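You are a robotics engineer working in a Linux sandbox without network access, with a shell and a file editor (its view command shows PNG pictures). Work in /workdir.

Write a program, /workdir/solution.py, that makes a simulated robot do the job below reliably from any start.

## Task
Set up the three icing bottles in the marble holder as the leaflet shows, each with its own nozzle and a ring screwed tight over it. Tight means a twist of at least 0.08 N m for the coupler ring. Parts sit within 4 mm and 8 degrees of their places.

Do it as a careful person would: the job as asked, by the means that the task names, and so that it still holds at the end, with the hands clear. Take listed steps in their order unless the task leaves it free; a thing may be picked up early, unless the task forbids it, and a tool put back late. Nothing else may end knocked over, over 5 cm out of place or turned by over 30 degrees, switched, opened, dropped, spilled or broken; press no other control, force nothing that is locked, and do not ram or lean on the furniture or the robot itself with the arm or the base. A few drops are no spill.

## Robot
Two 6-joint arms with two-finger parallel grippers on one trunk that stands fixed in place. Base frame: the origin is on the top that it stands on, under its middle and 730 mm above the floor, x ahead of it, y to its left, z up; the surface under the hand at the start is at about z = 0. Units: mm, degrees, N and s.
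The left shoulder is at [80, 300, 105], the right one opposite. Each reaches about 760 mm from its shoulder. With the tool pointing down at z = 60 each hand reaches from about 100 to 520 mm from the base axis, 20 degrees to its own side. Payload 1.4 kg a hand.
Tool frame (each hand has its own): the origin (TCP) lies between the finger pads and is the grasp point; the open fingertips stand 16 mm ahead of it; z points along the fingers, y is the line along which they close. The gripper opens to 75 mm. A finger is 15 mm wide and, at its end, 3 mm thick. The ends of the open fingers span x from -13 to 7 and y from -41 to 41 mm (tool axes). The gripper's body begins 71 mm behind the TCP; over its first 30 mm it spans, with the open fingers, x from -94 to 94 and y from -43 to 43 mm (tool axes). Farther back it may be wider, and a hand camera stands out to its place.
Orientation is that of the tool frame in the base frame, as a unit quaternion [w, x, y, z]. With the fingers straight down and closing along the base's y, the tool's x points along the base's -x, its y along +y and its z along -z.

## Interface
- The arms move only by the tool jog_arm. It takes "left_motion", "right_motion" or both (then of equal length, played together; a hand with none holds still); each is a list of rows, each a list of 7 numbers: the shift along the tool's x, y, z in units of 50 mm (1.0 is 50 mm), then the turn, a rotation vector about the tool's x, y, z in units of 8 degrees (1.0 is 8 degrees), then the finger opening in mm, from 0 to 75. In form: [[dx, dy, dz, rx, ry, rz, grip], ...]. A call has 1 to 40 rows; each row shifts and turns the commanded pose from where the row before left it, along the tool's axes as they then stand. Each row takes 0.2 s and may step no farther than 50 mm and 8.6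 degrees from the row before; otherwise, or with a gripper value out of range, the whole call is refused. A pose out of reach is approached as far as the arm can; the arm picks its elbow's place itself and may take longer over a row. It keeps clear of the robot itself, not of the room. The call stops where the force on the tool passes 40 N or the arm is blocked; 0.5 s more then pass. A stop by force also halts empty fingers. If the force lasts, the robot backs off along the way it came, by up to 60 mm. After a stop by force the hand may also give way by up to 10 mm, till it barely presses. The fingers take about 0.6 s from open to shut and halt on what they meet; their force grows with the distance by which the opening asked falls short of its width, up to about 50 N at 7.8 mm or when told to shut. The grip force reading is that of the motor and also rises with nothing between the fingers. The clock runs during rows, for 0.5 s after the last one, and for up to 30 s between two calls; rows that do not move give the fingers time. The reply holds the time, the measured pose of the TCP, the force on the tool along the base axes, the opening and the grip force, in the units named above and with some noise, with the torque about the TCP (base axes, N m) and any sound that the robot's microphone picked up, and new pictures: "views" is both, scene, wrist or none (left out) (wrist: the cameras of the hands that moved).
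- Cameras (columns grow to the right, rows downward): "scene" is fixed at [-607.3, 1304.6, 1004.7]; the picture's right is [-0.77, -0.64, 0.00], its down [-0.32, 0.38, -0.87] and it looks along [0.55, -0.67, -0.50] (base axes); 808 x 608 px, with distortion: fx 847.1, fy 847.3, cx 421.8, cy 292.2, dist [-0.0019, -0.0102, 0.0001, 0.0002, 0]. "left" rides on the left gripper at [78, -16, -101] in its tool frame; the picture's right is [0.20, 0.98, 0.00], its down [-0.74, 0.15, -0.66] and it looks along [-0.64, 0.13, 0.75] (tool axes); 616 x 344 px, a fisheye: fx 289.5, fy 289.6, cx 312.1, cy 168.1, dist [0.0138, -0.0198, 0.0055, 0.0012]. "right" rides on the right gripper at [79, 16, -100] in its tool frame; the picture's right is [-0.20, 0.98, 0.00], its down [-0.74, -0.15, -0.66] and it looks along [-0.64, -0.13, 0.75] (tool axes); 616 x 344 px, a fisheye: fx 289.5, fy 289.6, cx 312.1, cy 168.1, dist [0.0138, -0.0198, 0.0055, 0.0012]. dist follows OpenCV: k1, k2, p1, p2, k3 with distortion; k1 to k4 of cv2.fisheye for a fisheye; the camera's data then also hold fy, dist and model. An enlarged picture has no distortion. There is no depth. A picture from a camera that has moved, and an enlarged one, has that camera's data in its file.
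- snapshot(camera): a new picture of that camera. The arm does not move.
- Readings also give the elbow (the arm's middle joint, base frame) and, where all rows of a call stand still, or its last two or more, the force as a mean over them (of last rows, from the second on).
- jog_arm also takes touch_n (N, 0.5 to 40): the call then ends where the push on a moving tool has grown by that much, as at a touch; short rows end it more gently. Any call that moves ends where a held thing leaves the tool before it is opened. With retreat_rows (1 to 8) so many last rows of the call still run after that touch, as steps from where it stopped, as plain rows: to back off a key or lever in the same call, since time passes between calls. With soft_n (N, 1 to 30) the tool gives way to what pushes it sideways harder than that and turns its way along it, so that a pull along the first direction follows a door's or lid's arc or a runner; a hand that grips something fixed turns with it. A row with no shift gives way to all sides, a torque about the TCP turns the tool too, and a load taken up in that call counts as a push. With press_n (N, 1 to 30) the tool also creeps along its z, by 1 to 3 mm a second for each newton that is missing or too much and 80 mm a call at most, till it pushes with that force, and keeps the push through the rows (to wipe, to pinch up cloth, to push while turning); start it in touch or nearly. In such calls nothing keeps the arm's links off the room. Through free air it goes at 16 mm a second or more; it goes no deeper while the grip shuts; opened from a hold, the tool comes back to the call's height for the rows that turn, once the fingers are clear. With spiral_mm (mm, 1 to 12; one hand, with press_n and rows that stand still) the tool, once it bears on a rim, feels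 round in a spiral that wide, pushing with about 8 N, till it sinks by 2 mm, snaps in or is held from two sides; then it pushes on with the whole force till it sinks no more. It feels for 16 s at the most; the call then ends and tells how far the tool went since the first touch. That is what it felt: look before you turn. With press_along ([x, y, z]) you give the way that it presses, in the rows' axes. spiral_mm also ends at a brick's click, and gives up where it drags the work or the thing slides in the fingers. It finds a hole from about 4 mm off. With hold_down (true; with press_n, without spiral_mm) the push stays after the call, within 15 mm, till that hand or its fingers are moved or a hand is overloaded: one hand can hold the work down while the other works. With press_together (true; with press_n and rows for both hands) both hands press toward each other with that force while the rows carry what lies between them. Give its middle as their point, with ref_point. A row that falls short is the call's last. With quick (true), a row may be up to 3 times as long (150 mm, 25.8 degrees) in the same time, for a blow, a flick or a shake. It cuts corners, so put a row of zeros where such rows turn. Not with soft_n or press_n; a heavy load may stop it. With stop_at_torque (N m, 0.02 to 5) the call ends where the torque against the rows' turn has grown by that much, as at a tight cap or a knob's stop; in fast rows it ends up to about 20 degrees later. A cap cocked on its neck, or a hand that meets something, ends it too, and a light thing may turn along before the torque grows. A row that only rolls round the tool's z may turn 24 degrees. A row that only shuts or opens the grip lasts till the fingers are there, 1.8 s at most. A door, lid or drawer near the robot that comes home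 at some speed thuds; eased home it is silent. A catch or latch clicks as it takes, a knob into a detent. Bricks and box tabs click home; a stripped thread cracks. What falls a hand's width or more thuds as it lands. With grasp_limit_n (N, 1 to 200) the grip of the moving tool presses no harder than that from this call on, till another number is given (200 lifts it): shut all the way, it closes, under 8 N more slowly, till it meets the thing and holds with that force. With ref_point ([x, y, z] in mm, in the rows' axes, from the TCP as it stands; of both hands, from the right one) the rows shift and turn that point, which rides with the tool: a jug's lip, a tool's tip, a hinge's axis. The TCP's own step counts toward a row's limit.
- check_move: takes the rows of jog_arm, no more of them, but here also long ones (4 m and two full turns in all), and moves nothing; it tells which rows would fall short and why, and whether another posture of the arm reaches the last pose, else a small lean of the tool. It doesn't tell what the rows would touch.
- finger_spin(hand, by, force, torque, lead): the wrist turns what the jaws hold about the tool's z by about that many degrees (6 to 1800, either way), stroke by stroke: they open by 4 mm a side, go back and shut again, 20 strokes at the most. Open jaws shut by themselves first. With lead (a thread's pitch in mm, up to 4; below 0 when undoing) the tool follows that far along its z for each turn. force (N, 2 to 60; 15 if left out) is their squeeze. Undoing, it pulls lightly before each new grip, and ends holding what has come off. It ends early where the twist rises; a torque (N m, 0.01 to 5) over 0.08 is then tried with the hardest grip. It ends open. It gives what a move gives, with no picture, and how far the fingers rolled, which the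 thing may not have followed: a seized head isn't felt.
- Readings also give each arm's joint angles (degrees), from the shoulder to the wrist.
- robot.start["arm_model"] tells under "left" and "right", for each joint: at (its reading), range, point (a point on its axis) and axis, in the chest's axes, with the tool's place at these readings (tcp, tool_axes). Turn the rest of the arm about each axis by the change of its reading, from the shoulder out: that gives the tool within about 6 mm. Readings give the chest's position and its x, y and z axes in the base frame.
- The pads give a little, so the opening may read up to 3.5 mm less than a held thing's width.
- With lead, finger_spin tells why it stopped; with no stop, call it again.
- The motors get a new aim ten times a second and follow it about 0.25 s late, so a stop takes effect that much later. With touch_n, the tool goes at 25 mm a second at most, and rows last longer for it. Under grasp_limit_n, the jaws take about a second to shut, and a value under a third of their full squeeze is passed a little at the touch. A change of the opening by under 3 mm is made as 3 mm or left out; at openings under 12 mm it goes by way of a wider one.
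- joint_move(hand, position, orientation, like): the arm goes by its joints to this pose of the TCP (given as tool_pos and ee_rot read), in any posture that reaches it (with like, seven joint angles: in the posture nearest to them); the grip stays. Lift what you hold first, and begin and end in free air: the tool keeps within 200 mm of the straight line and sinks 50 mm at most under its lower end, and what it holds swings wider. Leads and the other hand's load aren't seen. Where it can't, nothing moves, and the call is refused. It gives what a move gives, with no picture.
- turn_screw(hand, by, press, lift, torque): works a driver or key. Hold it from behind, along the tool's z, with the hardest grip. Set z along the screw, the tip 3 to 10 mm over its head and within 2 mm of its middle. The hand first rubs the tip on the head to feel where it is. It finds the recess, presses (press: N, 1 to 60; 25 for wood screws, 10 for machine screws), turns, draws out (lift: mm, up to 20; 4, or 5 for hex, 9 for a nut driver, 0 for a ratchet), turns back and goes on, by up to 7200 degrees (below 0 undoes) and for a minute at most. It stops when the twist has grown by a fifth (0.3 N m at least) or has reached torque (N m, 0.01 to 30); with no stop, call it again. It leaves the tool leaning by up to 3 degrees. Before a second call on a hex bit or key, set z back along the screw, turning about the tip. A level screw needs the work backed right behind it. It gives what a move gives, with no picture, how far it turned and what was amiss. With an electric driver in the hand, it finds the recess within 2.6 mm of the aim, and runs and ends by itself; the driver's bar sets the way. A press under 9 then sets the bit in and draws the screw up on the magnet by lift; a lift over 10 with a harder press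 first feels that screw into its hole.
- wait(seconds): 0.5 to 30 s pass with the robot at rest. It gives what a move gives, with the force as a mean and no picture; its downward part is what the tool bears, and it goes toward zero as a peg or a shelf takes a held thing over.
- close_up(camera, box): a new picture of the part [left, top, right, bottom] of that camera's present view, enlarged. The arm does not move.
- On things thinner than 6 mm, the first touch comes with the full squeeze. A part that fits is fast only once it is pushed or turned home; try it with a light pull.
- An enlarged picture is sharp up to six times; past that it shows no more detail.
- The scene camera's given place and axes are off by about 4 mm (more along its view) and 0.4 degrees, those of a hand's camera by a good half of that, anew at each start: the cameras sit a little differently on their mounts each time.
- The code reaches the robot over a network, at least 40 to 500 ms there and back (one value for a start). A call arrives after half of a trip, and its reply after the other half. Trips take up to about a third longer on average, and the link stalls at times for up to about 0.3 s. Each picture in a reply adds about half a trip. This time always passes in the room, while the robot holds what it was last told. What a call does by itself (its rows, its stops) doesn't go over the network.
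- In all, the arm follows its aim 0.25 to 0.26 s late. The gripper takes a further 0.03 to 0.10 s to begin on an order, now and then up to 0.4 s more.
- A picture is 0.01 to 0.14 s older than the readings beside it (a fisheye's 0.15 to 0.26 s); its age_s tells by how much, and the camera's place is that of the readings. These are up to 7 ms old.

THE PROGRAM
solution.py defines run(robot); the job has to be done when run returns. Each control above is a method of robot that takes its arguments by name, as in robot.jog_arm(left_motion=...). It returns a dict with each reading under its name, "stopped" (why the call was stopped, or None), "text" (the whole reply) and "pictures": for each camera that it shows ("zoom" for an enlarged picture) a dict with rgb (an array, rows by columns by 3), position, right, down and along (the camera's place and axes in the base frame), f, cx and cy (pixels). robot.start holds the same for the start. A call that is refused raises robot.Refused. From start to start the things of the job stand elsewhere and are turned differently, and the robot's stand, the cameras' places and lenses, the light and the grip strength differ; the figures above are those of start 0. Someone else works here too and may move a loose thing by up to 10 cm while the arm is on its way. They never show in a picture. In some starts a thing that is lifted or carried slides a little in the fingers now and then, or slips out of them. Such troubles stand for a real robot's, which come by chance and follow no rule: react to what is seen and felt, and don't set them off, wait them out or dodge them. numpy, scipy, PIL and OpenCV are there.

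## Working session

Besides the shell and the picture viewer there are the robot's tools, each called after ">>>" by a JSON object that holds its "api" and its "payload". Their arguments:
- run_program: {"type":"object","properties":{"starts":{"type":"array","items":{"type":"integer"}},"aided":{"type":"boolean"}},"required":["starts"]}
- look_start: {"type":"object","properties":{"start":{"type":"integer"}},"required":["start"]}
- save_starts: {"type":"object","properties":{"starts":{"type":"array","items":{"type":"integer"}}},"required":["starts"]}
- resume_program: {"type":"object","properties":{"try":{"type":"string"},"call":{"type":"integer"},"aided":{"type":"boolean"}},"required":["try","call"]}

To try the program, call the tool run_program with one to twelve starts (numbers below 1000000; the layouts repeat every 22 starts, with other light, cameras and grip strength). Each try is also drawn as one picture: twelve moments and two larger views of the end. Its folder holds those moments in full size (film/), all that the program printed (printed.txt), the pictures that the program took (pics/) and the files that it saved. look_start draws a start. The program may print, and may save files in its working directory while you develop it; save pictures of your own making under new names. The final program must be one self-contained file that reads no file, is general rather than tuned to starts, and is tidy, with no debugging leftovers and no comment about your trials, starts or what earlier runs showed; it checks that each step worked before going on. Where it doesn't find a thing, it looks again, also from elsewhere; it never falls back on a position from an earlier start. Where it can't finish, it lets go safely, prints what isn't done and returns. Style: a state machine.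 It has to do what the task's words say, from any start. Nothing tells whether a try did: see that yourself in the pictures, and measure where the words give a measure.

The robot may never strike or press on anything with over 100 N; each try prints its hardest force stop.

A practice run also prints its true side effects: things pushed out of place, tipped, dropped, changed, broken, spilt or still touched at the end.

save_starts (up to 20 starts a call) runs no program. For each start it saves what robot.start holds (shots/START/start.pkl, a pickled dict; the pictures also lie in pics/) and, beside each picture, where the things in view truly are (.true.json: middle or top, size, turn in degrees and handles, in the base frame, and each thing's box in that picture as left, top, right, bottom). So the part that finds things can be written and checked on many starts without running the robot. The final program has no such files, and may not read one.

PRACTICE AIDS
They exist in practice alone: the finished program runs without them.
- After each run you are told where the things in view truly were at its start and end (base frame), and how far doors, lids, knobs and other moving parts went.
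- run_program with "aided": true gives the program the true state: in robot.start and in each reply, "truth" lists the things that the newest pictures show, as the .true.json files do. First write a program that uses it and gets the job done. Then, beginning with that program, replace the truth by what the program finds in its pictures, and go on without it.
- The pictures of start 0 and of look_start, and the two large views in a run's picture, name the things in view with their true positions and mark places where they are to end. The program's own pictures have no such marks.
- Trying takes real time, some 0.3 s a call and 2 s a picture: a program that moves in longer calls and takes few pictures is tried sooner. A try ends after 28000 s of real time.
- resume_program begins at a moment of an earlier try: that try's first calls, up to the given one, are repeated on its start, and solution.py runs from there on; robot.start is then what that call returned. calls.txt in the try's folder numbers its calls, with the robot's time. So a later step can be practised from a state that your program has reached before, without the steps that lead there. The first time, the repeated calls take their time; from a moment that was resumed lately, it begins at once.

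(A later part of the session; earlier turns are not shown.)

```bash
cd /workdir; cat src/p9_job.py
```

```text
# ----------------------------------------------------------------------------------- job

MOST_SETBACKS, MOST_LOOKS = 8, 20       # in a row, without getting a step further
# Heights over its seat by which a part goes down; it is lined up at the first.
DESCENT = {"bottle": (35, 20, 0), "nozzle": (16, 0), "ring": (54, 38, 18, 7, 0)}
GUIDED = {"bottle": 10, "nozzle": 4, "ring": 13}    # from this height a part slides home by itself
TIGHT_TORQUE = .2       # N m; well over the 0.08 asked for, since the reading is rough


def in_fingers(pose, loose=1.0):
    """How unsure a held part's pose is: it can slide between the pads and swing about them."""
    return doubt((3 * loose, .5, 3 * loose), (1.5 * loose, 5 * loose, 1.5 * loose), pose[:3, 3] - PINCH)


class Job:
    """The state machine.  Each state is a method that returns the next state."""

    def __init__(self, robot):
        self.robot, self.world = robot, World(robot)
        self.troubles = (Setback, robot.Refused)
        self.pocket = None      # the colour of the pocket being worked on
        self.move = None        # the transfer under way
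        self.strokes = None     # the screwing under way
        self.tight = set()      # pockets whose ring is tight
        self.calibrated = False
        self.setbacks = 0       # since the last step that was done

    def run(self):
        state = self.raise_hands
        while state:
            try:
                state = state()
            except self.troubles as trouble:
                print(f"Setback in {state.__name__}: {trouble}")
                self.setbacks += 1
                state = self.recover if self.setbacks < MOST_SETBACKS else self.give_up

    # ---- common moves

    def go(self, arm, joints):
        for other in self.world.arms:
            if other is not arm:
                self.park(other)
        arm.travel(self.world.room(arm, arm.gap).route(joints))

    def go_to(self, arm, pose, pivot=PINCH):
        joints, leans = arm.solve(pose[None], apply(pose, pivot)[None], 35 * DEG, DEG)
        if np.isinf(leans[0]):
            raise Setback(f"the {arm.name} arm does not reach its place")
        self.go(arm, joints[0])

    def park(self, arm):
        if np.abs(arm.joints - parked(arm.side)).max() > 6 * DEG:
            arm.travel(self.world.room(arm, arm.gap).route(parked(arm.side)))

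    def look_at(self, points, distance, arms=None):
        """Takes the hand that sees the points best to where it does, and returns its view."""
        score, joints, arm = max(((*viewpoint(self.world, arm, points, distance), arm)
                                  for arm in arms or self.world.arms), key=lambda option: option[0])
        if score <= 0:
            raise Setback("no hand can look there")
        arm.viewpoints.append(joints)
        self.go(arm, joints)
        return self.world.hand_view(arm)

    def unsure(self):
        return [thing for thing in [self.world.holder] + self.world.parts if thing.trust < KNOWN]

    def held(self):
        return next((part for part in self.world.parts if isinstance(part.carrier, Arm)), None)

    # ---- finding things

    def raise_hands(self):
        for arm in self.world.arms:
            self.world.find_mount(self.world.hand_view(arm), arm)
            arm.travel([*arm.line(frame(170 * UP) @ arm.pose), parked(arm.side)])
        return self.search

    def survey(self):
        """Looks over the table with the scene camera, piece by piece."""
        world = self.world
        world.study(world.scene_view())
        for x, y in itertools.product((180, 540), (0, 400, -400)):
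            if not all(thing.found for thing in world.things):
                view = world.close_view(np.array([x, y, 20]), 250)
                if view:
                    world.study(view)

    def calibrate(self):
        world = self.world
        for arm in world.arms:
            for distance in (380, 300, 240):
                world.study(self.look_at(apply(world.holder.pose, HOLDER.points), distance, [arm]))
                if not world.holder.found:
                    return self.search
        self.calibrated = True
        return self.search

    def search(self):
        world = self.world
        for look in range(MOST_LOOKS):
            if world.holder.found and not self.calibrated:
                return self.calibrate
            if not self.unsure():
                return self.choose
            thing = self.unsure()[0]
            if thing.found:
                if world.study(self.look_at(thing.middle[None], 170 + 1.2 * thing.shape.radius)).get(thing):
                    thing.trust = CHECKED
            elif look % 6 == (0 if thing.last_known is None else 3):
                self.survey()
            else:
                thing.fallen |= look > (8 if thing.last_known is None else 1) and thing in world.parts
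                world.study(self.look_at(world.unsearched(thing.last_known, 60 + 40 * look), 300))
        raise Setback("not found: " + ", ".join(thing.name for thing in self.unsure()))

    # ---- moving a part

    def choose(self):
        world, held = self.world, self.held()
        if self.unsure():
            return self.search
        if held:
            hold = replace(self.move.pick.grip, pose=inv(held.value), width=held.carrier.gap)
            move = plan_transfer(world, held, self.pocket, hold, set_down=self.setbacks > 2)
            if np.isinf(move.cost):
                raise Setback(f"the {held.name} cannot be set down")
            self.move = move
            return self.carry
        for pocket in POCKET_X:
            while any(world.adopt(part, pocket) for part in world.next_parts(pocket)):
                self.tight.discard(pocket)
        self.tight = {pocket for pocket in self.tight if not world.next_parts(pocket)}
        pockets = sorted(set(POCKET_X) - self.tight, key=lambda pocket: -min(
            norm(world.seat("bottle", pocket)[:3, 3] - foot(side)) for side in SIDES.values()))
        if not pockets:
            return self.inspect
        for self.pocket in pockets:
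            if not world.next_parts(self.pocket):
                return self.engage
        step = min(len(world.stack(pocket)) for pocket in pockets)
        for self.pocket in pockets:
            if len(world.stack(self.pocket)) == step:
                self.move = cheapest(plan_transfer(world, part, self.pocket)
                                     for part in world.next_parts(self.pocket))
                if np.isfinite(self.move.cost):
                    return self.approach
        raise Setback(f"no hand can bring the {self.move.part.name} to its place")

    def approach(self):
        world, part, pick = self.world, self.move.part, self.move.pick
        arm, planned = pick.arm, part.pose
        self.go_to(arm, pick.tool(planned, 1))
        arm.set_grip(pick.grip.opening)
        if world.study(world.hand_view(arm))[part] is False:
            raise Setback(f"the {part.name} is not where it was")
        if self.unsure() or norm((part.pose - planned)[:3, 3]) > 12:
            return self.choose
        arm.settle(pick.tool(part.pose, .4), within=4)
        if not world.observe(world.hand_view(arm), part):
            raise Setback(f"the {part.name} is not where it was")
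        arm.settle(pick.tool(part.pose, .1), within=2.5)
        arm.settle(pick.tool(part.pose))
        return self.grasp

    def check_hold(self):
        grip, arm = self.move.pick.grip, self.move.pick.arm
        if not grip.width - 5 < arm.gap < grip.width + 3:
            raise Setback(f"the {self.move.part.name} is not held well: the opening is {arm.gap} mm")

    def measure_hold(self):
        """Looks how the part sits in the fingers.  Returns the view."""
        world, part = self.world, self.move.part
        view = world.hand_view(self.move.pick.arm)
        self.check_hold()
        part.reset(part.value, in_fingers(part.value))
        if not world.observe(view, part):
            self.find_in_fingers(view, part)
        return view

    def find_in_fingers(self, view, part):
        """Looks for a part that has slid far along its axis or swung about the pads."""
        world, before, found = self.world, part.value, []
        for slide, swing in itertools.product((0, .25, .5, .75), (0, 30, -30, 60, -60)):
            guess = (frame(PINCH, turn(1, swing * DEG)) @ frame(-PINCH) @ before
                     @ frame(-slide * part.shape.radius * UP))
            part.reset(guess, in_fingers(guess, 2))
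            sighting = world.sight(view, part, world.others(part))
            if sighting.shown > ENOUGH_SHOWN and sighting.match > SURE_MATCH:
                found.append((sighting.match, inv(part.carrier.pose) @ sighting.pose))
        _, best = max(found, key=lambda item: item[0], default=(0, before))
        part.reset(best, in_fingers(best))

    def grasp(self):
        part, pick = self.move.part, self.move.pick
        pick.arm.set_grip(0, pick.grip.force)
        self.check_hold()
        held = inv(pick.grip.pose)
        part.put(held, in_fingers(held), pick.arm)
        pick.arm.travel(pick.arm.line(frame(40 * UP) @ pick.arm.pose), 12)
        self.measure_hold()
        return self.carry

    def over_target(self, height):
        """The tool's pose that has the held part so high over its target, and the pivot for it."""
        move = self.move
        if move.pocket:
            move.target = self.world.seat(move.part.kind, move.pocket)
        return frame(height * UP) @ move.target @ move.place.spin @ inv(move.part.value), move.part.value[:3, 3]

    def check_seat(self, view):
        """Measures the holder and what stands in the pocket being worked on."""
        world = self.world
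        verdicts = [world.observe(view, thing) for thing in [world.holder] + world.stack(self.pocket)]
        if False in verdicts and not any(verdicts):
            world.distrust(world.holder)
            raise Setback("the holder is not where it was")

    def carry(self):
        self.go_to(self.move.place.arm, *self.over_target(self.move.place.way[2] + 12))
        self.check_seat(self.measure_hold())
        return self.insert

    def insert(self):
        move, arm = self.move, self.move.place.arm
        first, *heights = DESCENT[move.part.kind] if move.pocket else (20, 0)
        for _ in range(3):
            arm.settle(*self.over_target(first))
            self.check_seat(self.measure_hold())
            pose, pivot = self.over_target(first)
            if norm((apply(pose, pivot) - apply(arm.pose, pivot))[:2]) < 1.5:
                break
        guided = GUIDED[move.part.kind] if move.pocket else first
        for height in heights:
            arm.follow(arm.line(*self.over_target(height - 1.5)), 6)
            if self.held_height() > max(height + 2, guided):
                pose, pivot = self.over_target(height - 3)
                spiral = [radius * turn(2, radius * 2.5)[:, 0] for radius in np.arange(1, 6, .35)]
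                arm.follow([arm.line(frame(shift) @ pose, pivot)[-1] for shift in spiral + [0 * UP]], 2)
            if self.held_height() > max(height + 5, guided):
                raise Setback(f"the {move.part.name} does not go down")
        return self.release

    def held_height(self):
        self.check_hold()
        return (self.move.part.pose - self.move.target)[2, 3]

    def release(self):
        move, part, arm = self.move, self.move.part, self.move.place.arm
        arm.set_grip(min(move.pick.grip.width + 18, move.pick.grip.opening))
        if move.pocket:
            base, place = self.world.base(part.kind, move.pocket)
            part.put(place, doubt(2, 4), base)
        else:
            part.put(move.target, resting(12, 8))
            self.world.distrust(part)
        part.fallen = True
        arm.travel(arm.line(frame(move.place.way) @ arm.pose), 12)
        return self.verify if move.pocket else self.search

    def shows_seated(self, part, arm):
        """Whether the part is seen on its seat, from where the hand is or else from elsewhere."""
        world = self.world
        for look in range(3):
            view = self.look_at(part.middle[None], 200) if look else world.hand_view(arm)
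            for thing in dict.fromkeys((world.holder, part.carrier)):
                world.observe(view, thing)
            if world.observe(view, part) and world.adopt(part, self.pocket):
                return True
        world.lose(part)
        return False

    def verify(self):
        if not self.shows_seated(self.move.part, self.move.place.arm):
            raise Setback(f"the {self.move.part.name} does not sit in its place")
        self.setbacks = 0
        return self.choose

    # ---- screwing

    @property
    def ring(self):
        return next(part for part in self.world.stack(self.pocket) if part.kind == "ring")

    def engage(self):
        self.strokes = plan_strokes(self.world, self.ring)
        visit = self.strokes.visit
        self.go_to(visit.arm, visit.tool(self.ring.pose, 1))
        visit.arm.set_grip(visit.grip.opening)
        for share in (.5, 0):
            self.check_seat(self.world.hand_view(visit.arm))
            visit.arm.settle(visit.tool(self.ring.pose, share), within=1.2 + 4 * share)
        return self.tighten

    def swing(self, start, end):
        """Joint positions that take the hand round the ring from one angle to another."""
        visit, axis = self.strokes.visit, self.ring.carrier.pose @ frame(self.ring.value[2, 3] * UP)
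        poses = visit.tool(axis @ turned(2, np.linspace(start, end, 16)))
        joints, leans = visit.arm.solve(poses, poses[:, :3, 3] + poses[:, :3, :3] @ PINCH, 20 * DEG, .5 * DEG)
        if np.isinf(leans).any():
            raise Setback(f"the {visit.arm.name} arm does not reach round the ring")
        return joints

    def stroke(self, angle, start, end, **options):
        """Swings the open hand from its angle to the start, grips the ring and turns it.

        Returns the angle that it got to, and whether the twist stopped it."""
        arm, grip, ring = self.strokes.visit.arm, self.strokes.visit.grip, self.ring
        arm.travel(self.swing(angle, start))
        arm.set_grip(0, grip.force)
        if abs(arm.gap - grip.width) > 4:
            raise Setback(f"the ring is not held well: the opening is {arm.gap} mm")
        before = arm.pose
        stopped = arm.follow(self.swing(start, end), 26, **options)
        angle = start + offset(arm.pose, before)[5]
        if stopped:
            arm.follow(self.swing(angle, angle + np.sign(end - start) * 9 * DEG), 8)
        arm.set_grip(grip.opening)
        risen = (angle - start) / (2 * np.pi) / THREAD_TURNS * THREAD_DEPTH
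        ring.value[2, 3] = np.clip(ring.value[2, 3] + risen, SEAT_HEIGHT["ring"] - THREAD_DEPTH, SEAT_HEIGHT["ring"])
        return angle, bool(stopped)

    def let_go_of_ring(self, angle):
        """Draws the open hand back and measures how far down its thread the ring is."""
        arm, ring = self.strokes.visit.arm, self.ring
        arm.travel(self.swing(angle, 0))
        arm.travel(arm.line(frame(.5 * self.strokes.visit.way) @ arm.pose), 16)
        ring.reset(ring.value, doubt((.5, .5, 3), 3))
        if not self.shows_seated(ring, arm):
            raise Setback(f"the ring does not sit on the {self.pocket} bottle")
        return SEAT_HEIGHT["ring"] - ring.value[2, 3]

    def tighten(self):
        """Turns the ring clockwise until a fresh stroke is stopped by its twist at once."""
        back, forth = self.strokes.back, self.strokes.forth
        done, angle, stops = 0.0, 0.0, 0
        while done < 2 * np.pi * (THREAD_TURNS + 1.5) and not (stops > 1 and back - angle < 25 * DEG):
            angle, stopped = self.stroke(angle, back, forth, stop_at_torque=TIGHT_TORQUE)
            done, stops = done + back - angle, stops + 1 if stopped else 0
        depth = self.let_go_of_ring(angle)
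        print("turned", done / DEG, stops, depth)
        if stops < 2:
            raise Setback(f"the ring on the {self.pocket} bottle does not get tight")
        if depth < THREAD_DEPTH - 3:
            return self.unscrew
        self.tight.add(self.pocket)
        self.setbacks = 0
        return self.choose

    def unscrew(self):
        """Turns back a ring that binds before it is home, so that its thread can take anew."""
        visit, back, forth = self.strokes.visit, self.strokes.back, self.strokes.forth
        visit.arm.settle(visit.tool(self.ring.pose))
        angle = 0.0
        for _ in range(int(2.5 * np.pi / (back - forth)) + 1):
            angle, _ = self.stroke(angle, forth, back)
        self.let_go_of_ring(angle)
        raise Setback(f"the ring on the {self.pocket} bottle bound before it was home")

    # ---- setbacks and ending

    def recover(self):
        """Finds out what the hands hold, and takes them up out of the way."""
        world = self.world
        for arm in world.arms:
            arm.jog([arm.aim] * 3)
            load = next((part for part in world.parts if part.carrier is arm), None)
            if load and arm.gap < 10:
                load.fallen = True
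                world.lose(load)
                load = None
            if not load and arm.grip == 0:
                arm.set_grip(min(max(arm.gap, 30) + 18, WIDE_OPEN))
            if arm.pose[2, 3] < 200:
                arm.travel(arm.line(frame(50 * UP) @ arm.pose), 12)
            if load:
                self.find_in_fingers(world.hand_view(arm), load)
        part = self.move and self.move.part
        if part and not part.pocket and part is not self.held():
            world.lose(part) if part.carrier else world.distrust(part)
        return self.search

    def inspect(self):
        world = self.world
        world.study(self.look_at(np.array([part.middle for part in world.parts]), 260))
        return self.search if self.unsure() else self.finish

    def give_up(self):
        """Lowers what is held until it rests, if possible on a free place, and lets go."""
        held = self.held()
        if held:
            arm = held.carrier
            with suppress(*self.troubles):
                hold = replace(self.move.pick.grip, pose=inv(held.value))
                self.move = plan_transfer(self.world, held, self.pocket, hold, set_down=True)
                if np.isfinite(self.move.cost):
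                    self.go_to(arm, *self.over_target(40))
            with suppress(*self.troubles):
                drop = apply(held.pose, held.shape.points)[:, 2].min()
                arm.follow(arm.line(frame(-drop * UP) @ arm.pose), 5, touch_n=6)
        for arm in self.world.arms:
            with suppress(*self.troubles):
                if arm.grip == 0:
                    arm.set_grip(min(arm.gap + 18, WIDE_OPEN))
        if held:
            held.put(held.pose, doubt(5, 5))
        return self.finish

    def finish(self):
        for arm in self.world.arms:
            with suppress(*self.troubles):
                self.park(arm)
        for pocket in POCKET_X:
            count = len(self.world.stack(pocket))
            steps = ["the bottle is not in the holder", "its nozzle is not on", "its ring is not on"][count:]
            if steps or pocket not in self.tight:
                print(f"Not done, {pocket}: " + ", ".join(steps or ["its ring is not tight"]))


def run(robot):
    Job(robot).run()
```

```bash
cd /workdir; cat src/p1_base.py src/p5_belief.py src/p6_arm.py src/p8_world.py
```

```text
"""Sets up three icing bottles in the marble holder, each with its nozzle and a tight ring.

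The job is a state machine (class Job).  It rests on four layers:
  shapes    the parts and the gripper as convex solids, for seeing and for keeping clear
  vision    finds things by colour and measures them by fitting their outlines
  planning  inverse kinematics, clearance, paths, grasps and screwing strokes
  arms      motion with friction compensation, calibrated against the holder
Lengths are in mm and angles in radians, unless a name says degrees.  A pose is a 4 x 4
matrix in the base frame; a part's origin is the middle of its underside.
"""
import itertools
from collections import deque
from contextlib import suppress
from dataclasses import dataclass, replace

import cv2
import numpy as np
from numpy.linalg import inv, norm
from scipy.spatial import ConvexHull, cKDTree
from scipy.spatial.transform import Rotation

# What the leaflet shows: each bottle stands by the dot of its colour and has its own nozzle.
NOZZLE_FOR = {"pink": "silver", "yellow": "black", "green": "gold"}
POCKET_X = {"pink": -90.0, "yellow": 0.0, "green": 90.0}
POCKET_Y, POCKET_FLOOR, HOLDER_TOP = 4.0, 10.0, 38.0
SEAT_HEIGHT = {"nozzle": 102.0, "ring": 96.5}       # over the bottle's underside
THREAD_DEPTH, THREAD_TURNS = 6.5, 2                 # from where a ring is set on to where it is home

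DEG = np.pi / 180
UP = np.array([0.0, 0.0, 1.0])


# ------------------------------------------------------------------------------ geometry

def turn(axis, angle):
    """Rotation matrices about the x, y or z axis (0, 1, 2)."""
    angle = np.asarray(angle, float)
    i, j = (axis + 1) % 3, (axis + 2) % 3
    rot = np.zeros(angle.shape + (3, 3))
    rot[..., axis, axis] = 1
    rot[..., i, i] = rot[..., j, j] = np.cos(angle)
    rot[..., j, i], rot[..., i, j] = np.sin(angle), -np.sin(angle)
    return rot


def frame(place=(0, 0, 0), rot=np.eye(3)):
    place = np.asarray(place, float)
    pose = np.zeros(np.broadcast_shapes(place.shape[:-1], rot.shape[:-2]) + (4, 4))
    pose[..., :3, :3], pose[..., :3, 3], pose[..., 3, 3] = rot, place, 1
    return pose


def turned(axis, angle):
    return frame(rot=turn(axis, angle))


def apply(pose, points):
    return np.asarray(points, float) @ pose[:3, :3].T + pose[:3, 3]


def nudged(pose, step):
    """The pose shifted by step[:3] and turned about its origin by step[3:]."""
    return frame(pose[:3, 3] + step[:3], Rotation.from_rotvec(step[3:]).as_matrix() @ pose[:3, :3])


def offset(pose, other):
    """The step that takes the other pose to this one."""
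    spin = Rotation.from_matrix(pose[:3, :3] @ other[:3, :3].T).as_rotvec()
    return np.r_[pose[:3, 3] - other[:3, 3], spin]


def unit(vectors):
    vectors = np.asarray(vectors, float)
    return vectors / (norm(vectors, axis=-1, keepdims=True) + 1e-12)


def heading(pose):
    return np.arctan2(pose[1, 0] - pose[0, 1], pose[0, 0] + pose[1, 1])


def lean(pose):
    return np.arccos(np.clip(pose[2, 2], -1, 1))


def centred(pose, point, place):
    """The pose shifted so that its point stands over the place, and raised by that place's height."""
    return frame(place - apply(pose, point) * (1, 1, 0)) @ pose


def doubt(mm, degrees, lever=np.zeros(3)):
    """Covariance of a pose that shifts, and turns about a point that lies a lever behind it."""
    root = np.eye(6)
    root[:3, 3:] = np.cross(np.eye(3), lever).T
    root = root * np.r_[np.ones(3) * mm, np.ones(3) * degrees * DEG]
    return root @ root.T


# -------------------------------------------------------------------------------- belief

# Trust in a thing's place: it goes up with each look that shows the thing, and down with each miss.
MISSING, DOUBTFUL, KNOWN, CHECKED = range(4)


class Belief:
    """A Kalman filter over all that is known by sight: things, cameras and joint errors."""

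    def __init__(self):
        self.unknowns, self.spread = [], np.zeros((0, 0))

    def update(self, levers, spread, surprise, information):
        """Takes in a pose that was fitted with this spread as its prior."""
        reach = self.spread @ levers.T
        steps = reach @ np.linalg.solve(spread, surprise)
        gained = reach @ np.linalg.solve(np.eye(6) + information @ spread, information) @ reach.T
        self.spread -= (gained + gained.T) / 2
        for unknown in self.unknowns:
            value, step = unknown.value, steps[unknown.slot]
            unknown.value = nudged(value, step) if value.ndim == 2 else value + step


class Unknown:
    """Six numbers of the belief: a pose, or an angle for each joint."""

    def __init__(self, belief, value, spread):
        self.belief, self.slot = belief, slice(len(belief.spread), len(belief.spread) + 6)
        belief.unknowns.append(self)
        belief.spread = np.pad(belief.spread, (0, 6))
        self.reset(value, spread)

    def reset(self, value, spread, keep=0.0):
        self.value = value
        self.belief.spread[self.slot] *= keep
        self.belief.spread[:, self.slot] *= keep
        self.belief.spread[self.slot, self.slot] += spread


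class Body(Unknown):
    """A pose in the base frame, or in the frame of what carries it: an arm or another body."""

    def __init__(self, belief, value, spread, carrier=None):
        super().__init__(belief, value, spread)
        self.carrier = carrier

    @property
    def pose(self):
        return self.carrier.pose @ self.value if self.carrier else self.value

    def levers(self, point):
        """How a frame that rides on this body at the point moves with each number of the belief."""
        rows = self.carrier.levers(point) if self.carrier else np.zeros((6, len(self.belief.spread)))
        axes = self.carrier.pose[:3, :3] if self.carrier else np.eye(3)
        swing = np.cross(axes.T, point - self.pose[:3, 3]).T
        rows[:, self.slot] = np.block([[axes, swing], [np.zeros((3, 3)), axes]])
        return rows


class Thing(Body):
    def __init__(self, belief, name, shape):
        super().__init__(belief, frame(), doubt(1, 1))
        self.name, self.kind, self.shape = name, name.split()[-1], shape
        self.trust = MISSING
        self.last_known = None  # its pose when it was last trusted
        self.fallen = False     # whether it may lie any way up
        self.pocket = None      # the colour of the pocket that it is set up in

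    @property
    def found(self):
        return self.trust > MISSING

    @property
    def middle(self):
        return apply(self.pose, self.shape.middle)

    def put(self, value, spread, carrier=None, trust=KNOWN):
        self.reset(value, spread)
        self.carrier, self.trust = carrier, trust


# ---------------------------------------------------------------------------------- arms

class Setback(Exception):
    """A step did not go as it should."""


class Arm:
    """One arm.  Its joints and poses are the true ones: the readings, corrected by sight."""

    def __init__(self, robot, name, belief):
        self.robot, self.name, self.side = robot, name, SIDES[name]
        self.zero = Unknown(belief, np.zeros(6), np.diag(np.repeat([1.2, 2.2], 3) * DEG)**2)
        self.play = Unknown(belief, np.zeros(6), np.zeros((6, 6)))
        self.camera = Body(belief, camera_mount(self.side), doubt(2, .3), self)
        self.read(robot.start)
        self.aim, self.grip, self.last_look = self.reading, WIDE_OPEN, self.reading
        self.viewpoints = deque(maxlen=8)
        # Friction holds each joint back by its drag; its aim is also off by a steady bias.
        self.drag, self.bias = np.array([.2, .55, .4, .3, .35, .3]) * DEG, np.zeros(6)

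    def read(self, reply):
        self.reply = reply
        rot = Rotation.from_quat(np.roll(self.sensed("ee_rot"), -1)).as_matrix()
        steady = solve_joints(self.side, frame(self.sensed("tool_pos"), rot))
        noisy = joints_of(self.side, self.sensed("joint angles"))
        self.reading = steady if (np.abs(steady - noisy) < 2 * DEG).all() else noisy

    def sensed(self, what):
        return self.reply[f"{self.name}_{what}"]

    @property
    def gap(self):
        return self.sensed("finger_gap")

    @property
    def error(self):
        return self.zero.value + self.play.value

    @property
    def joints(self):
        return self.reading + self.error

    @property
    def pose(self):
        return tool_pose(self.side, self.joints)

    def levers(self, point):
        """How a frame that rides on the tool at the point moves with each number of the belief."""
        rows = np.zeros((6, len(self.zero.belief.spread)))
        rows[:, self.zero.slot] = rows[:, self.play.slot] = np.transpose(
            [np.r_[np.cross(link[:3, k], point - link[:3, 3]), link[:3, k]]
             for link, k in zip(link_poses(self.side, self.joints), JOINT_AXES)])
        return rows

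    def forget_play(self):
        """What sag and backlash did at the last look holds less the farther the arm has gone."""
        keep = .9 * np.exp(-norm(self.reading - self.last_look) / (60 * DEG))
        self.play.reset(keep * self.play.value, np.eye(6) * (1 - keep**2) * (.3 * DEG)**2, keep)
        self.last_look = self.reading

    def solve(self, poses, pivots, most, step=4 * DEG):
        """Joints for tool poses, and how far the hand has to lean out about the pivots for them."""
        joints, leans = np.full((len(poses), 6), np.nan), np.full(len(poses), np.inf)
        axes = unit(np.cross(pivots - foot(self.side), UP))
        for angle in np.arange(0, most + 1e-6, step):
            todo = np.flatnonzero(np.isinf(leans))
            if not len(todo):
                break
            rot = Rotation.from_rotvec(axes[todo] * angle).as_matrix()
            tried = solve_joints(self.side, frame(pivots[todo], rot) @ frame(-pivots[todo]) @ poses[todo])
            fits = ((tried - self.error > JOINTS_LOW) & (tried - self.error < JOINTS_HIGH)).all(1)
            joints[todo[fits]], leans[todo[fits]] = tried[fits], angle
        return joints, leans

    def jog(self, aims, **options):
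        """Sends the motors through these aims, one row each.  Returns why it stopped, if it did."""
        for first in range(0, len(aims), 40):
            part = aims[first:first + 40]
            poses = tool_pose(self.side, np.vstack([self.aim, part]))
            steps = inv(poses[:-1]) @ poses[1:]
            spins = Rotation.from_matrix(steps[:, :3, :3]).as_rotvec()
            rows = np.c_[steps[:, :3, 3] / 50, spins / (8 * DEG), np.full(len(part), self.grip)]
            self.read(self.robot.jog_arm(**{f"{self.name}_motion": rows.tolist()}, **options))
            if self.reply["stopped"]:
                self.aim = self.reading
                return self.reply["stopped"]
            self.aim = part[-1]
        return None

    def paced(self, path, pace):
        """Points along a path of joints, at most the pace (mm) and a like turn apart."""
        fine = np.vstack([np.linspace(a, b, 20) for a, b in zip(path, path[1:])])
        poses = tool_pose(self.side, fine)
        steps = inv(poses[:-1]) @ poses[1:]
        spins = Rotation.from_matrix(steps[:, :3, :3]).magnitude()
        rows = np.r_[0, np.cumsum(np.maximum(norm(steps[:, :3, 3], axis=1), 260 * spins))] / pace
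        ticks = np.linspace(0, rows[-1], int(rows[-1]) + 2)[1:]
        return np.transpose([np.interp(ticks, rows, angles) for angles in fine.T])

    def follow(self, path, pace, **options):
        """Goes through the joint positions, aiming ahead of each joint by its drag."""
        points = self.paced(np.vstack([self.joints, path]), pace) - self.error
        lead, aims = np.clip(self.aim - self.bias - self.reading, -self.drag, self.drag), [self.aim]
        for before, point in zip(np.vstack([self.reading, points]), points):
            lead = np.clip(lead + 10 * (point - before), -self.drag, self.drag)
            aims.extend(self.paced([aims[-1], point + self.bias + lead], 38))
        stopped = self.jog(aims[1:] + [aims[-1], points[-1] + self.bias], **options)
        self.lead, self.short = lead, points[-1] - self.reading
        return stopped

    def travel(self, path, pace=32):
        """Follows a path through free air, and learns the friction from where it ends."""
        stopped = self.follow(path, pace)
        if stopped:
            raise Setback(f"the {self.name} arm was stopped: {stopped}")
        short = np.clip(self.short, -DEG, DEG)
        self.bias = self.bias + .45 * short
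        self.drag = np.clip(self.drag + .15 * short * self.lead / self.drag, .1 * DEG, 1.5 * DEG)

    def line(self, target, pivot=PINCH):
        """Joint positions that take a point of the tool straight to where it is at the target."""
        start = self.pose @ frame(pivot)
        step = offset(target @ frame(pivot), start)
        poses = np.array([nudged(start, step * share) for share in np.linspace(0, 1, 7)[1:]])
        joints, leans = self.solve(poses @ frame(-pivot), poses[:, :3, 3], 35 * DEG, .5 * DEG)
        if np.isinf(leans).any():
            raise Setback(f"the {self.name} arm does not reach its place")
        return joints

    def settle(self, target, pivot=PINCH, within=1.2):
        """Goes straight to the target and corrects until the pivot is within so many mm."""
        self.travel(self.line(target, pivot), 12)
        for _ in range(4):
            miss = apply(self.pose, pivot) - apply(target, pivot)
            if norm(miss * (1, 1, .6)) < within:
                break
            self.travel(self.line(frame(.25 * miss) @ target, pivot), 12)

    def set_grip(self, opening, force=200):
        self.grip = opening
        self.jog([self.aim] * 4, grasp_limit_n=force)


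# --------------------------------------------------------------------------------- world

GOOD_MATCH, SURE_MATCH, GOOD_PAINT, MOST_SURPRISE = .55, .66, .4, 7.0
ENOUGH_SHOWN, WELL_SHOWN = .25, .6


# How far a part can be from the middle of its seat.
SEAT_PLAY = {"bottle": doubt((.5, .5, .2), (.3, .3, 1.5)), "nozzle": doubt((.8, .8, .3), .7),
             "ring": doubt((.5, .5, .8), 1.5)}


def resting(mm, degrees, fallen=False, lever=np.zeros(3)):
    """How unsure the pose of a thing on the table is; what has fallen may lean on something."""
    return doubt((mm, mm, 2 if fallen else .3), (*[4 if fallen else .2] * 2, degrees), lever)


class World:
    """The arms, the things of the job, and what the cameras tell of them."""

    def __init__(self, robot):
        self.robot, self.belief, self.random = robot, Belief(), np.random.default_rng(0)
        self.arms = [Arm(robot, name, self.belief) for name in SIDES]
        self.pictures = robot.start["pictures"]
        self.scene = Body(self.belief, reported_pose(self.pictures["scene"]), doubt(5, .45))
        self.holder = Thing(self.belief, "holder", HOLDER)
        self.leaflet = Thing(self.belief, "leaflet", LEAFLET)
        self.parts = [Thing(self.belief, name, shape) for name, shape in (
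            [(f"{paint} bottle", shape) for paint, shape in BOTTLES.items()] + [("ring", RING)] * 3
            + [(f"{paint} nozzle", shape) for paint, shape in sorted(NOZZLES.items())])]
        self.things = [self.holder, self.leaflet] + self.parts
        self.table = np.zeros(MAP_XY.shape[:2], bool)       # where bare table has been seen
        self.searched = np.zeros(MAP_XY.shape[:2])          # how well each place has been looked at
        self.probe = Thing(self.belief, "probe", RING)      # stands in for a thing to try a pose

    def stack(self, pocket):
        return [part for part in self.parts if pocket and part.pocket == pocket]

    def base(self, kind, pocket):
        """What a part rests on in a pocket, and its place on that; for a ring, before screwing."""
        if kind == "bottle":
            return self.holder, frame((POCKET_X[pocket], POCKET_Y, POCKET_FLOOR))
        return self.stack(pocket)[0], frame(SEAT_HEIGHT[kind] * UP)

    def seat(self, kind, pocket):
        base, place = self.base(kind, pocket)
        return base.pose @ place

    def lose(self, thing):
        """Forgets where a thing is, but for the place to begin the search at."""
        for part in self.parts:
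            if part.carrier is thing and thing is not self.holder:
                self.lose(part)
        self.distrust(thing)
        thing.put(thing.pose, doubt(1, 1), trust=MISSING)
        thing.pocket = None
        self.searched[:] = 0

    @staticmethod
    def distrust(thing):
        if thing.trust >= KNOWN:
            thing.trust, thing.last_known = DOUBTFUL, thing.pose

    def next_parts(self, pocket):
        """The loose parts that may go into a pocket next."""
        names = (f"{pocket} bottle", f"{NOZZLE_FOR[pocket]} nozzle", "ring", None)
        return [part for part in self.parts
                if part.name == names[len(self.stack(pocket))] and not part.pocket]

    def adopt(self, part, pocket):
        """Counts a part as set up if it sits on its seat; a ring may be at any depth of its thread."""
        base, place = self.base(part.kind, pocket)
        off = inv(base.pose @ place) @ part.pose
        sunk = np.clip(-off[2, 3], 0, THREAD_DEPTH if part.kind == "ring" else 0)
        if norm(off[:3, 3] + sunk * UP) > 3.5 or lean(off) > 7 * DEG:
            return False
        part.put(place @ frame(-sunk * UP), SEAT_PLAY[part.kind], base)
        part.pocket = pocket
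        return True

    def others(self, *left_out):
        return [(thing.shape, thing.pose) for thing in self.things
                if thing.found and thing not in left_out]

    def blocks(self, *left_out):
        return [block.moved(pose) for shape, pose in self.others(*left_out) for block in shape.blocks]

    def room(self, arm, gap, left_out=()):
        """An arm's free space while the other arm is parked."""
        load = next((part for part in self.parts if part.carrier is arm and part not in left_out), None)
        return Room(arm, self.blocks(load, *left_out), gap, load)

    def free_spots(self, part):
        """Roomy places on the table, handy for one arm, the other or both, to set a part down."""
        bare = blur(self.table, 8)[::5, ::5] > .85
        points = np.c_[MAP_XY[::5, ::5][bare], np.zeros(bare.sum())]
        free = np.min([block.distance(points + 5 * UP) for block in self.blocks(part) + FIXTURES], 0)
        upright, *tipped = RESTS[part.kind][:1 if lean(part.pose) < 30 * DEG else 3]
        rests = [turned(2, angle * DEG) @ upright for angle in (0, 30, 60)[:3 if part.kind == "bottle" else 1]]
        rests += [turned(2, angle * DEG) @ rest for rest in tipped[:1] for angle in range(0, 360, 90)]
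        rests += tipped[1:]
        spots = []
        for sides in ((1,), (-1,), (1, -1)):
            score = np.where(free > (85 if tipped else 50), 1.5 * np.minimum(free, 110), -np.inf)
            score -= np.mean([np.abs(norm(points - foot(side), axis=1) - 380) for side in sides], 0)
            for _ in range(2 if tipped else 3):
                if np.isfinite(score).any():
                    spot = points[score.argmax()]
                    score[norm(points - spot, axis=1) < 90] = -np.inf
                    x, y, _ = spot - foot(sides[0])
                    spots += [centred(turned(2, np.arctan2(y, x)) @ rest, part.shape.middle, spot)
                              for rest in rests]
        return spots

    # ---- pictures

    def locate(self, view):
        """Brings a view's pose, and the robot in it, up to date with the belief."""
        shapes, balls = [], [MAST_BALLS]
        for arm in self.arms:
            if view.camera is arm.camera:
                shapes += [(shape, arm.pose @ frame((0, way * arm.gap / 2, 0)))
                           for way, shape in FINGERS.items()] + [(PALM, arm.pose)]
            else:
                balls.append(arm_balls(arm.side, arm.joints, arm.gap))
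        view.locate(view.camera.pose, shapes, np.vstack(balls))
        return view

    def hand_view(self, arm):
        arm.jog([arm.aim], views="wrist")
        arm.forget_play()
        return self.locate(View(arm.camera, arm.reply["pictures"][arm.name]))

    def scene_view(self):
        return self.locate(View(self.scene, self.robot.snapshot(camera="scene")["pictures"]["scene"]))

    def close_view(self, point, radius):
        """The scene camera's enlarged picture of what is around a point, if it has that in view."""
        whole = View(self.scene, self.pictures["scene"])
        middle = whole.project(point)
        if not whole.within(middle):
            return None
        half = whole.size * np.clip(radius / whole.pixel_size(point) / whole.size[1], 1 / 12, .49)
        middle = np.clip(middle, half, whole.size - 1 - half)
        box = np.r_[middle - half, middle + half].astype(int).tolist()
        picture = self.robot.close_up(camera="scene", box=box)["pictures"]["zoom"]
        lens = inv(reported_pose(self.pictures["scene"])) @ reported_pose(picture)
        scale = min(1, norm(point - whole.eye) / picture["f"] / .6)
        return self.locate(View(self.scene, picture, lens, scale))

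    # ---- measuring

    def prior(self, view, thing):
        """How the thing's pose in the view depends on the belief, and how unsure that pose is."""
        point = thing.pose[:3, 3]
        levers = thing.levers(point) - view.camera.levers(point)
        blur_mm = (6 if thing.shape is LEAFLET else .3) + .5 * view.pixel_size(point)
        floor = doubt(blur_mm, blur_mm / thing.shape.radius / DEG)
        return levers, levers @ self.belief.spread @ levers.T + floor

    def sight(self, view, thing, others):
        spread = self.prior(view, thing)[1]
        sighting = measure(view, thing.shape, thing.pose, spread, others)
        sighting.paint = paint_share(view, thing.shape, sighting.pose, others)
        step = offset(sighting.pose, thing.pose)
        sighting.surprise = np.sqrt(step @ np.linalg.solve(spread, step))
        return sighting

    def accept(self, view, thing, sighting):
        step = offset(sighting.pose, thing.pose)
        self.belief.update(*self.prior(view, thing), step, sighting.information)
        self.locate(view)

    def observe(self, view, thing):
        """Measures a thing where it should be.  Says whether it is there; None if it can't show."""
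        if not view.resolves(thing.shape, thing.pose[:3, 3]):
            return None
        sighting = self.sight(view, thing, self.others(thing))
        if sighting.shown < ENOUGH_SHOWN:
            return None
        if sighting.match < GOOD_MATCH or sighting.paint < GOOD_PAINT or sighting.surprise > MOST_SURPRISE:
            return False if sighting.shown > WELL_SHOWN or thing.carrier else None
        self.accept(view, thing, sighting)
        return True

    def find_mount(self, view, arm):
        """Learns how the camera sits on the hand from where it shows the open fingers."""
        self.probe.shape = OPEN_FINGERS
        self.probe.put(frame(), doubt(.1, .1), arm)
        view.locate(arm.camera.pose)
        sighting = self.sight(view, self.probe, [(PALM, arm.pose)])
        if sighting.match > GOOD_MATCH:
            self.accept(view, self.probe, sighting)
        self.locate(view)

    def guesses(self, view, thing):
        """Resting poses, with their spread, at which the view shows something like the thing."""
        found = [] if thing.last_known is None else [(thing.last_known, resting(10, 10, thing.fallen))]
        if thing.shape.spots:
            return found + [(pose, resting(10, 3)) for pose in spot_poses(view, thing.shape, 14)]
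        heart = thing.shape.solids[0].points.mean(0)
        rests = list(itertools.product((0, HOLDER_TOP), RESTS[thing.kind]))
        for floor, rest in rests if thing.fallen else rests[:1]:
            lying = abs(rest[2, 2]) < .5
            degrees = 15 if lying else 26 if thing.kind == "bottle" else 3
            for place in self.patches(view, thing, floor, apply(rest, heart)[2])[:3 if lying else 10]:
                for angle in range(0, 360, 45 if lying else 360):
                    pose = centred(turned(2, angle * DEG) @ rest, heart, place)
                    found.append((pose, resting(10, degrees, thing.fallen, pose[:3, 3] - place)))
        return found

    def patches(self, view, thing, floor, height):
        """Places on a floor over which, at this height, the view shows the thing's colour."""
        solid = thing.shape.solids[0]
        clear = cv2.erode(view.uncovered(self.others(thing, self.holder if floor else None)), np.ones((5, 5)))
        plan = view.plan(clear * view.mask("detail" if solid.paint == "silver" else solid.paint), floor + height)
        places = np.pad(peaks(plan, np.ptp(solid.points[:, 0]), .05, 150), ((0, 0), (0, 1)), constant_values=floor)
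        return [place for place in places[self.possible(places, thing)] if view.resolves(thing.shape, place)
                and (solid.paint != "silver" or floor or table_share(view, thing.shape, frame(place), clear) > .7)]

    def possible(self, places, *left_out):
        """Which places are within reach, not taken, and on the table or on top of the holder."""
        near = np.min([norm(places - foot(arm.side), axis=-1) for arm in self.arms], 0) < 800
        free = np.min([block.distance(places + 5 * UP) for block in self.blocks(*left_out) + FIXTURES], 0)
        borne = (places[..., 2] == 0) | (HOLDER.blocks[0].moved(self.holder.pose).distance(places) < 5)
        return near & (free > 4) & borne

    def convincing(self, view, thing, sighting):
        if (sighting.shown < (.45 if thing.shape.spots else WELL_SHOWN)
                or sighting.match < SURE_MATCH or sighting.paint < GOOD_PAINT):
            return False
        middle = apply(sighting.pose, thing.shape.middle)
        if any(norm(part.middle - middle) < 16 for part in self.parts if part.trust >= KNOWN):
            return False
        # Much else is grey or black, but not with bare table all round it.
        if thing.shape.solids[0].paint in ("silver", "black") and middle[2] < HOLDER_TOP:
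            return table_share(view, thing.shape, sighting.pose, view.uncovered(self.others(thing))) > .8
        return True

    def discover(self, view, thing):
        """Looks over the whole view for a thing whose place is not known."""
        self.probe.shape, found = thing.shape, []
        for guess, spread in self.guesses(view, thing):
            self.probe.put(guess, spread)
            sighting = self.sight(view, self.probe, self.others(thing))
            if view.resolves(thing.shape, guess[:3, 3]) and self.convincing(view, thing, sighting):
                found.append((guess, sighting))
        if found:
            guess, sighting = max(found, key=lambda item: item[1].match * item[1].shown**.2)
            # The guess came from this same view, so it says nothing of where on the table it is.
            angle = heading(sighting.pose @ inv(guess))
            guess = centred(turned(2, angle) @ guess, np.zeros(3), sighting.pose[:3, 3] * (1, 1, 0))
            thing.put(guess, resting(300, 60, thing.fallen), trust=DOUBTFUL)
            self.accept(view, thing, refine(view, thing.shape, sighting.pose, guess,
                                            self.prior(view, thing)[1], self.others(thing)))
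        return bool(found)

    def study(self, view):
        """Checks all known things in a view and looks for the others.  Returns what it saw."""
        verdicts = {thing: self.observe(view, thing) for thing in self.things
                    if thing.found and not isinstance(thing.carrier, Arm)}
        for thing in self.things:
            verdict = verdicts.get(thing)
            if verdict and view.camera is not self.scene:
                thing.trust = max(thing.trust, KNOWN)
            elif verdict is False:
                if thing.trust == CHECKED:
                    thing.trust = KNOWN
                elif thing.trust == KNOWN:
                    self.distrust(thing)
                else:
                    self.lose(thing)
            if not thing.found:
                self.discover(view, thing)
        clear = view.uncovered(self.others())
        self.table |= view.plan(clear * view.mask("table"), 0) > .5
        distance = norm(np.dstack([MAP_XY, 0 * self.table]) - view.eye, axis=-1)
        self.searched += view.plan(clear, 0) * np.clip(2 - distance / view.focal[0], 0, 1)
        return verdicts

    def unsearched(self, last_pose, spread):
        """Some places where a missing thing may be: near the table seen so far, and little looked at."""
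        places = np.dstack([MAP_XY, 0 * self.table])[::5, ::5]
        weight = np.exp(-2 * self.searched[::5, ::5]) * np.minimum(blur(self.table[::5, ::5], 4), .3)**2
        weight = (weight + 1e-6) * self.possible(places)
        around, spread = ((300, 0), 400) if last_pose is None else (last_pose[:2, 3], spread)
        weight *= np.exp(-norm(places[..., :2] - around, axis=-1) / spread)
        return self.random.choice(places.reshape(-1, 3), 80, p=weight.ravel() / weight.sum())
```

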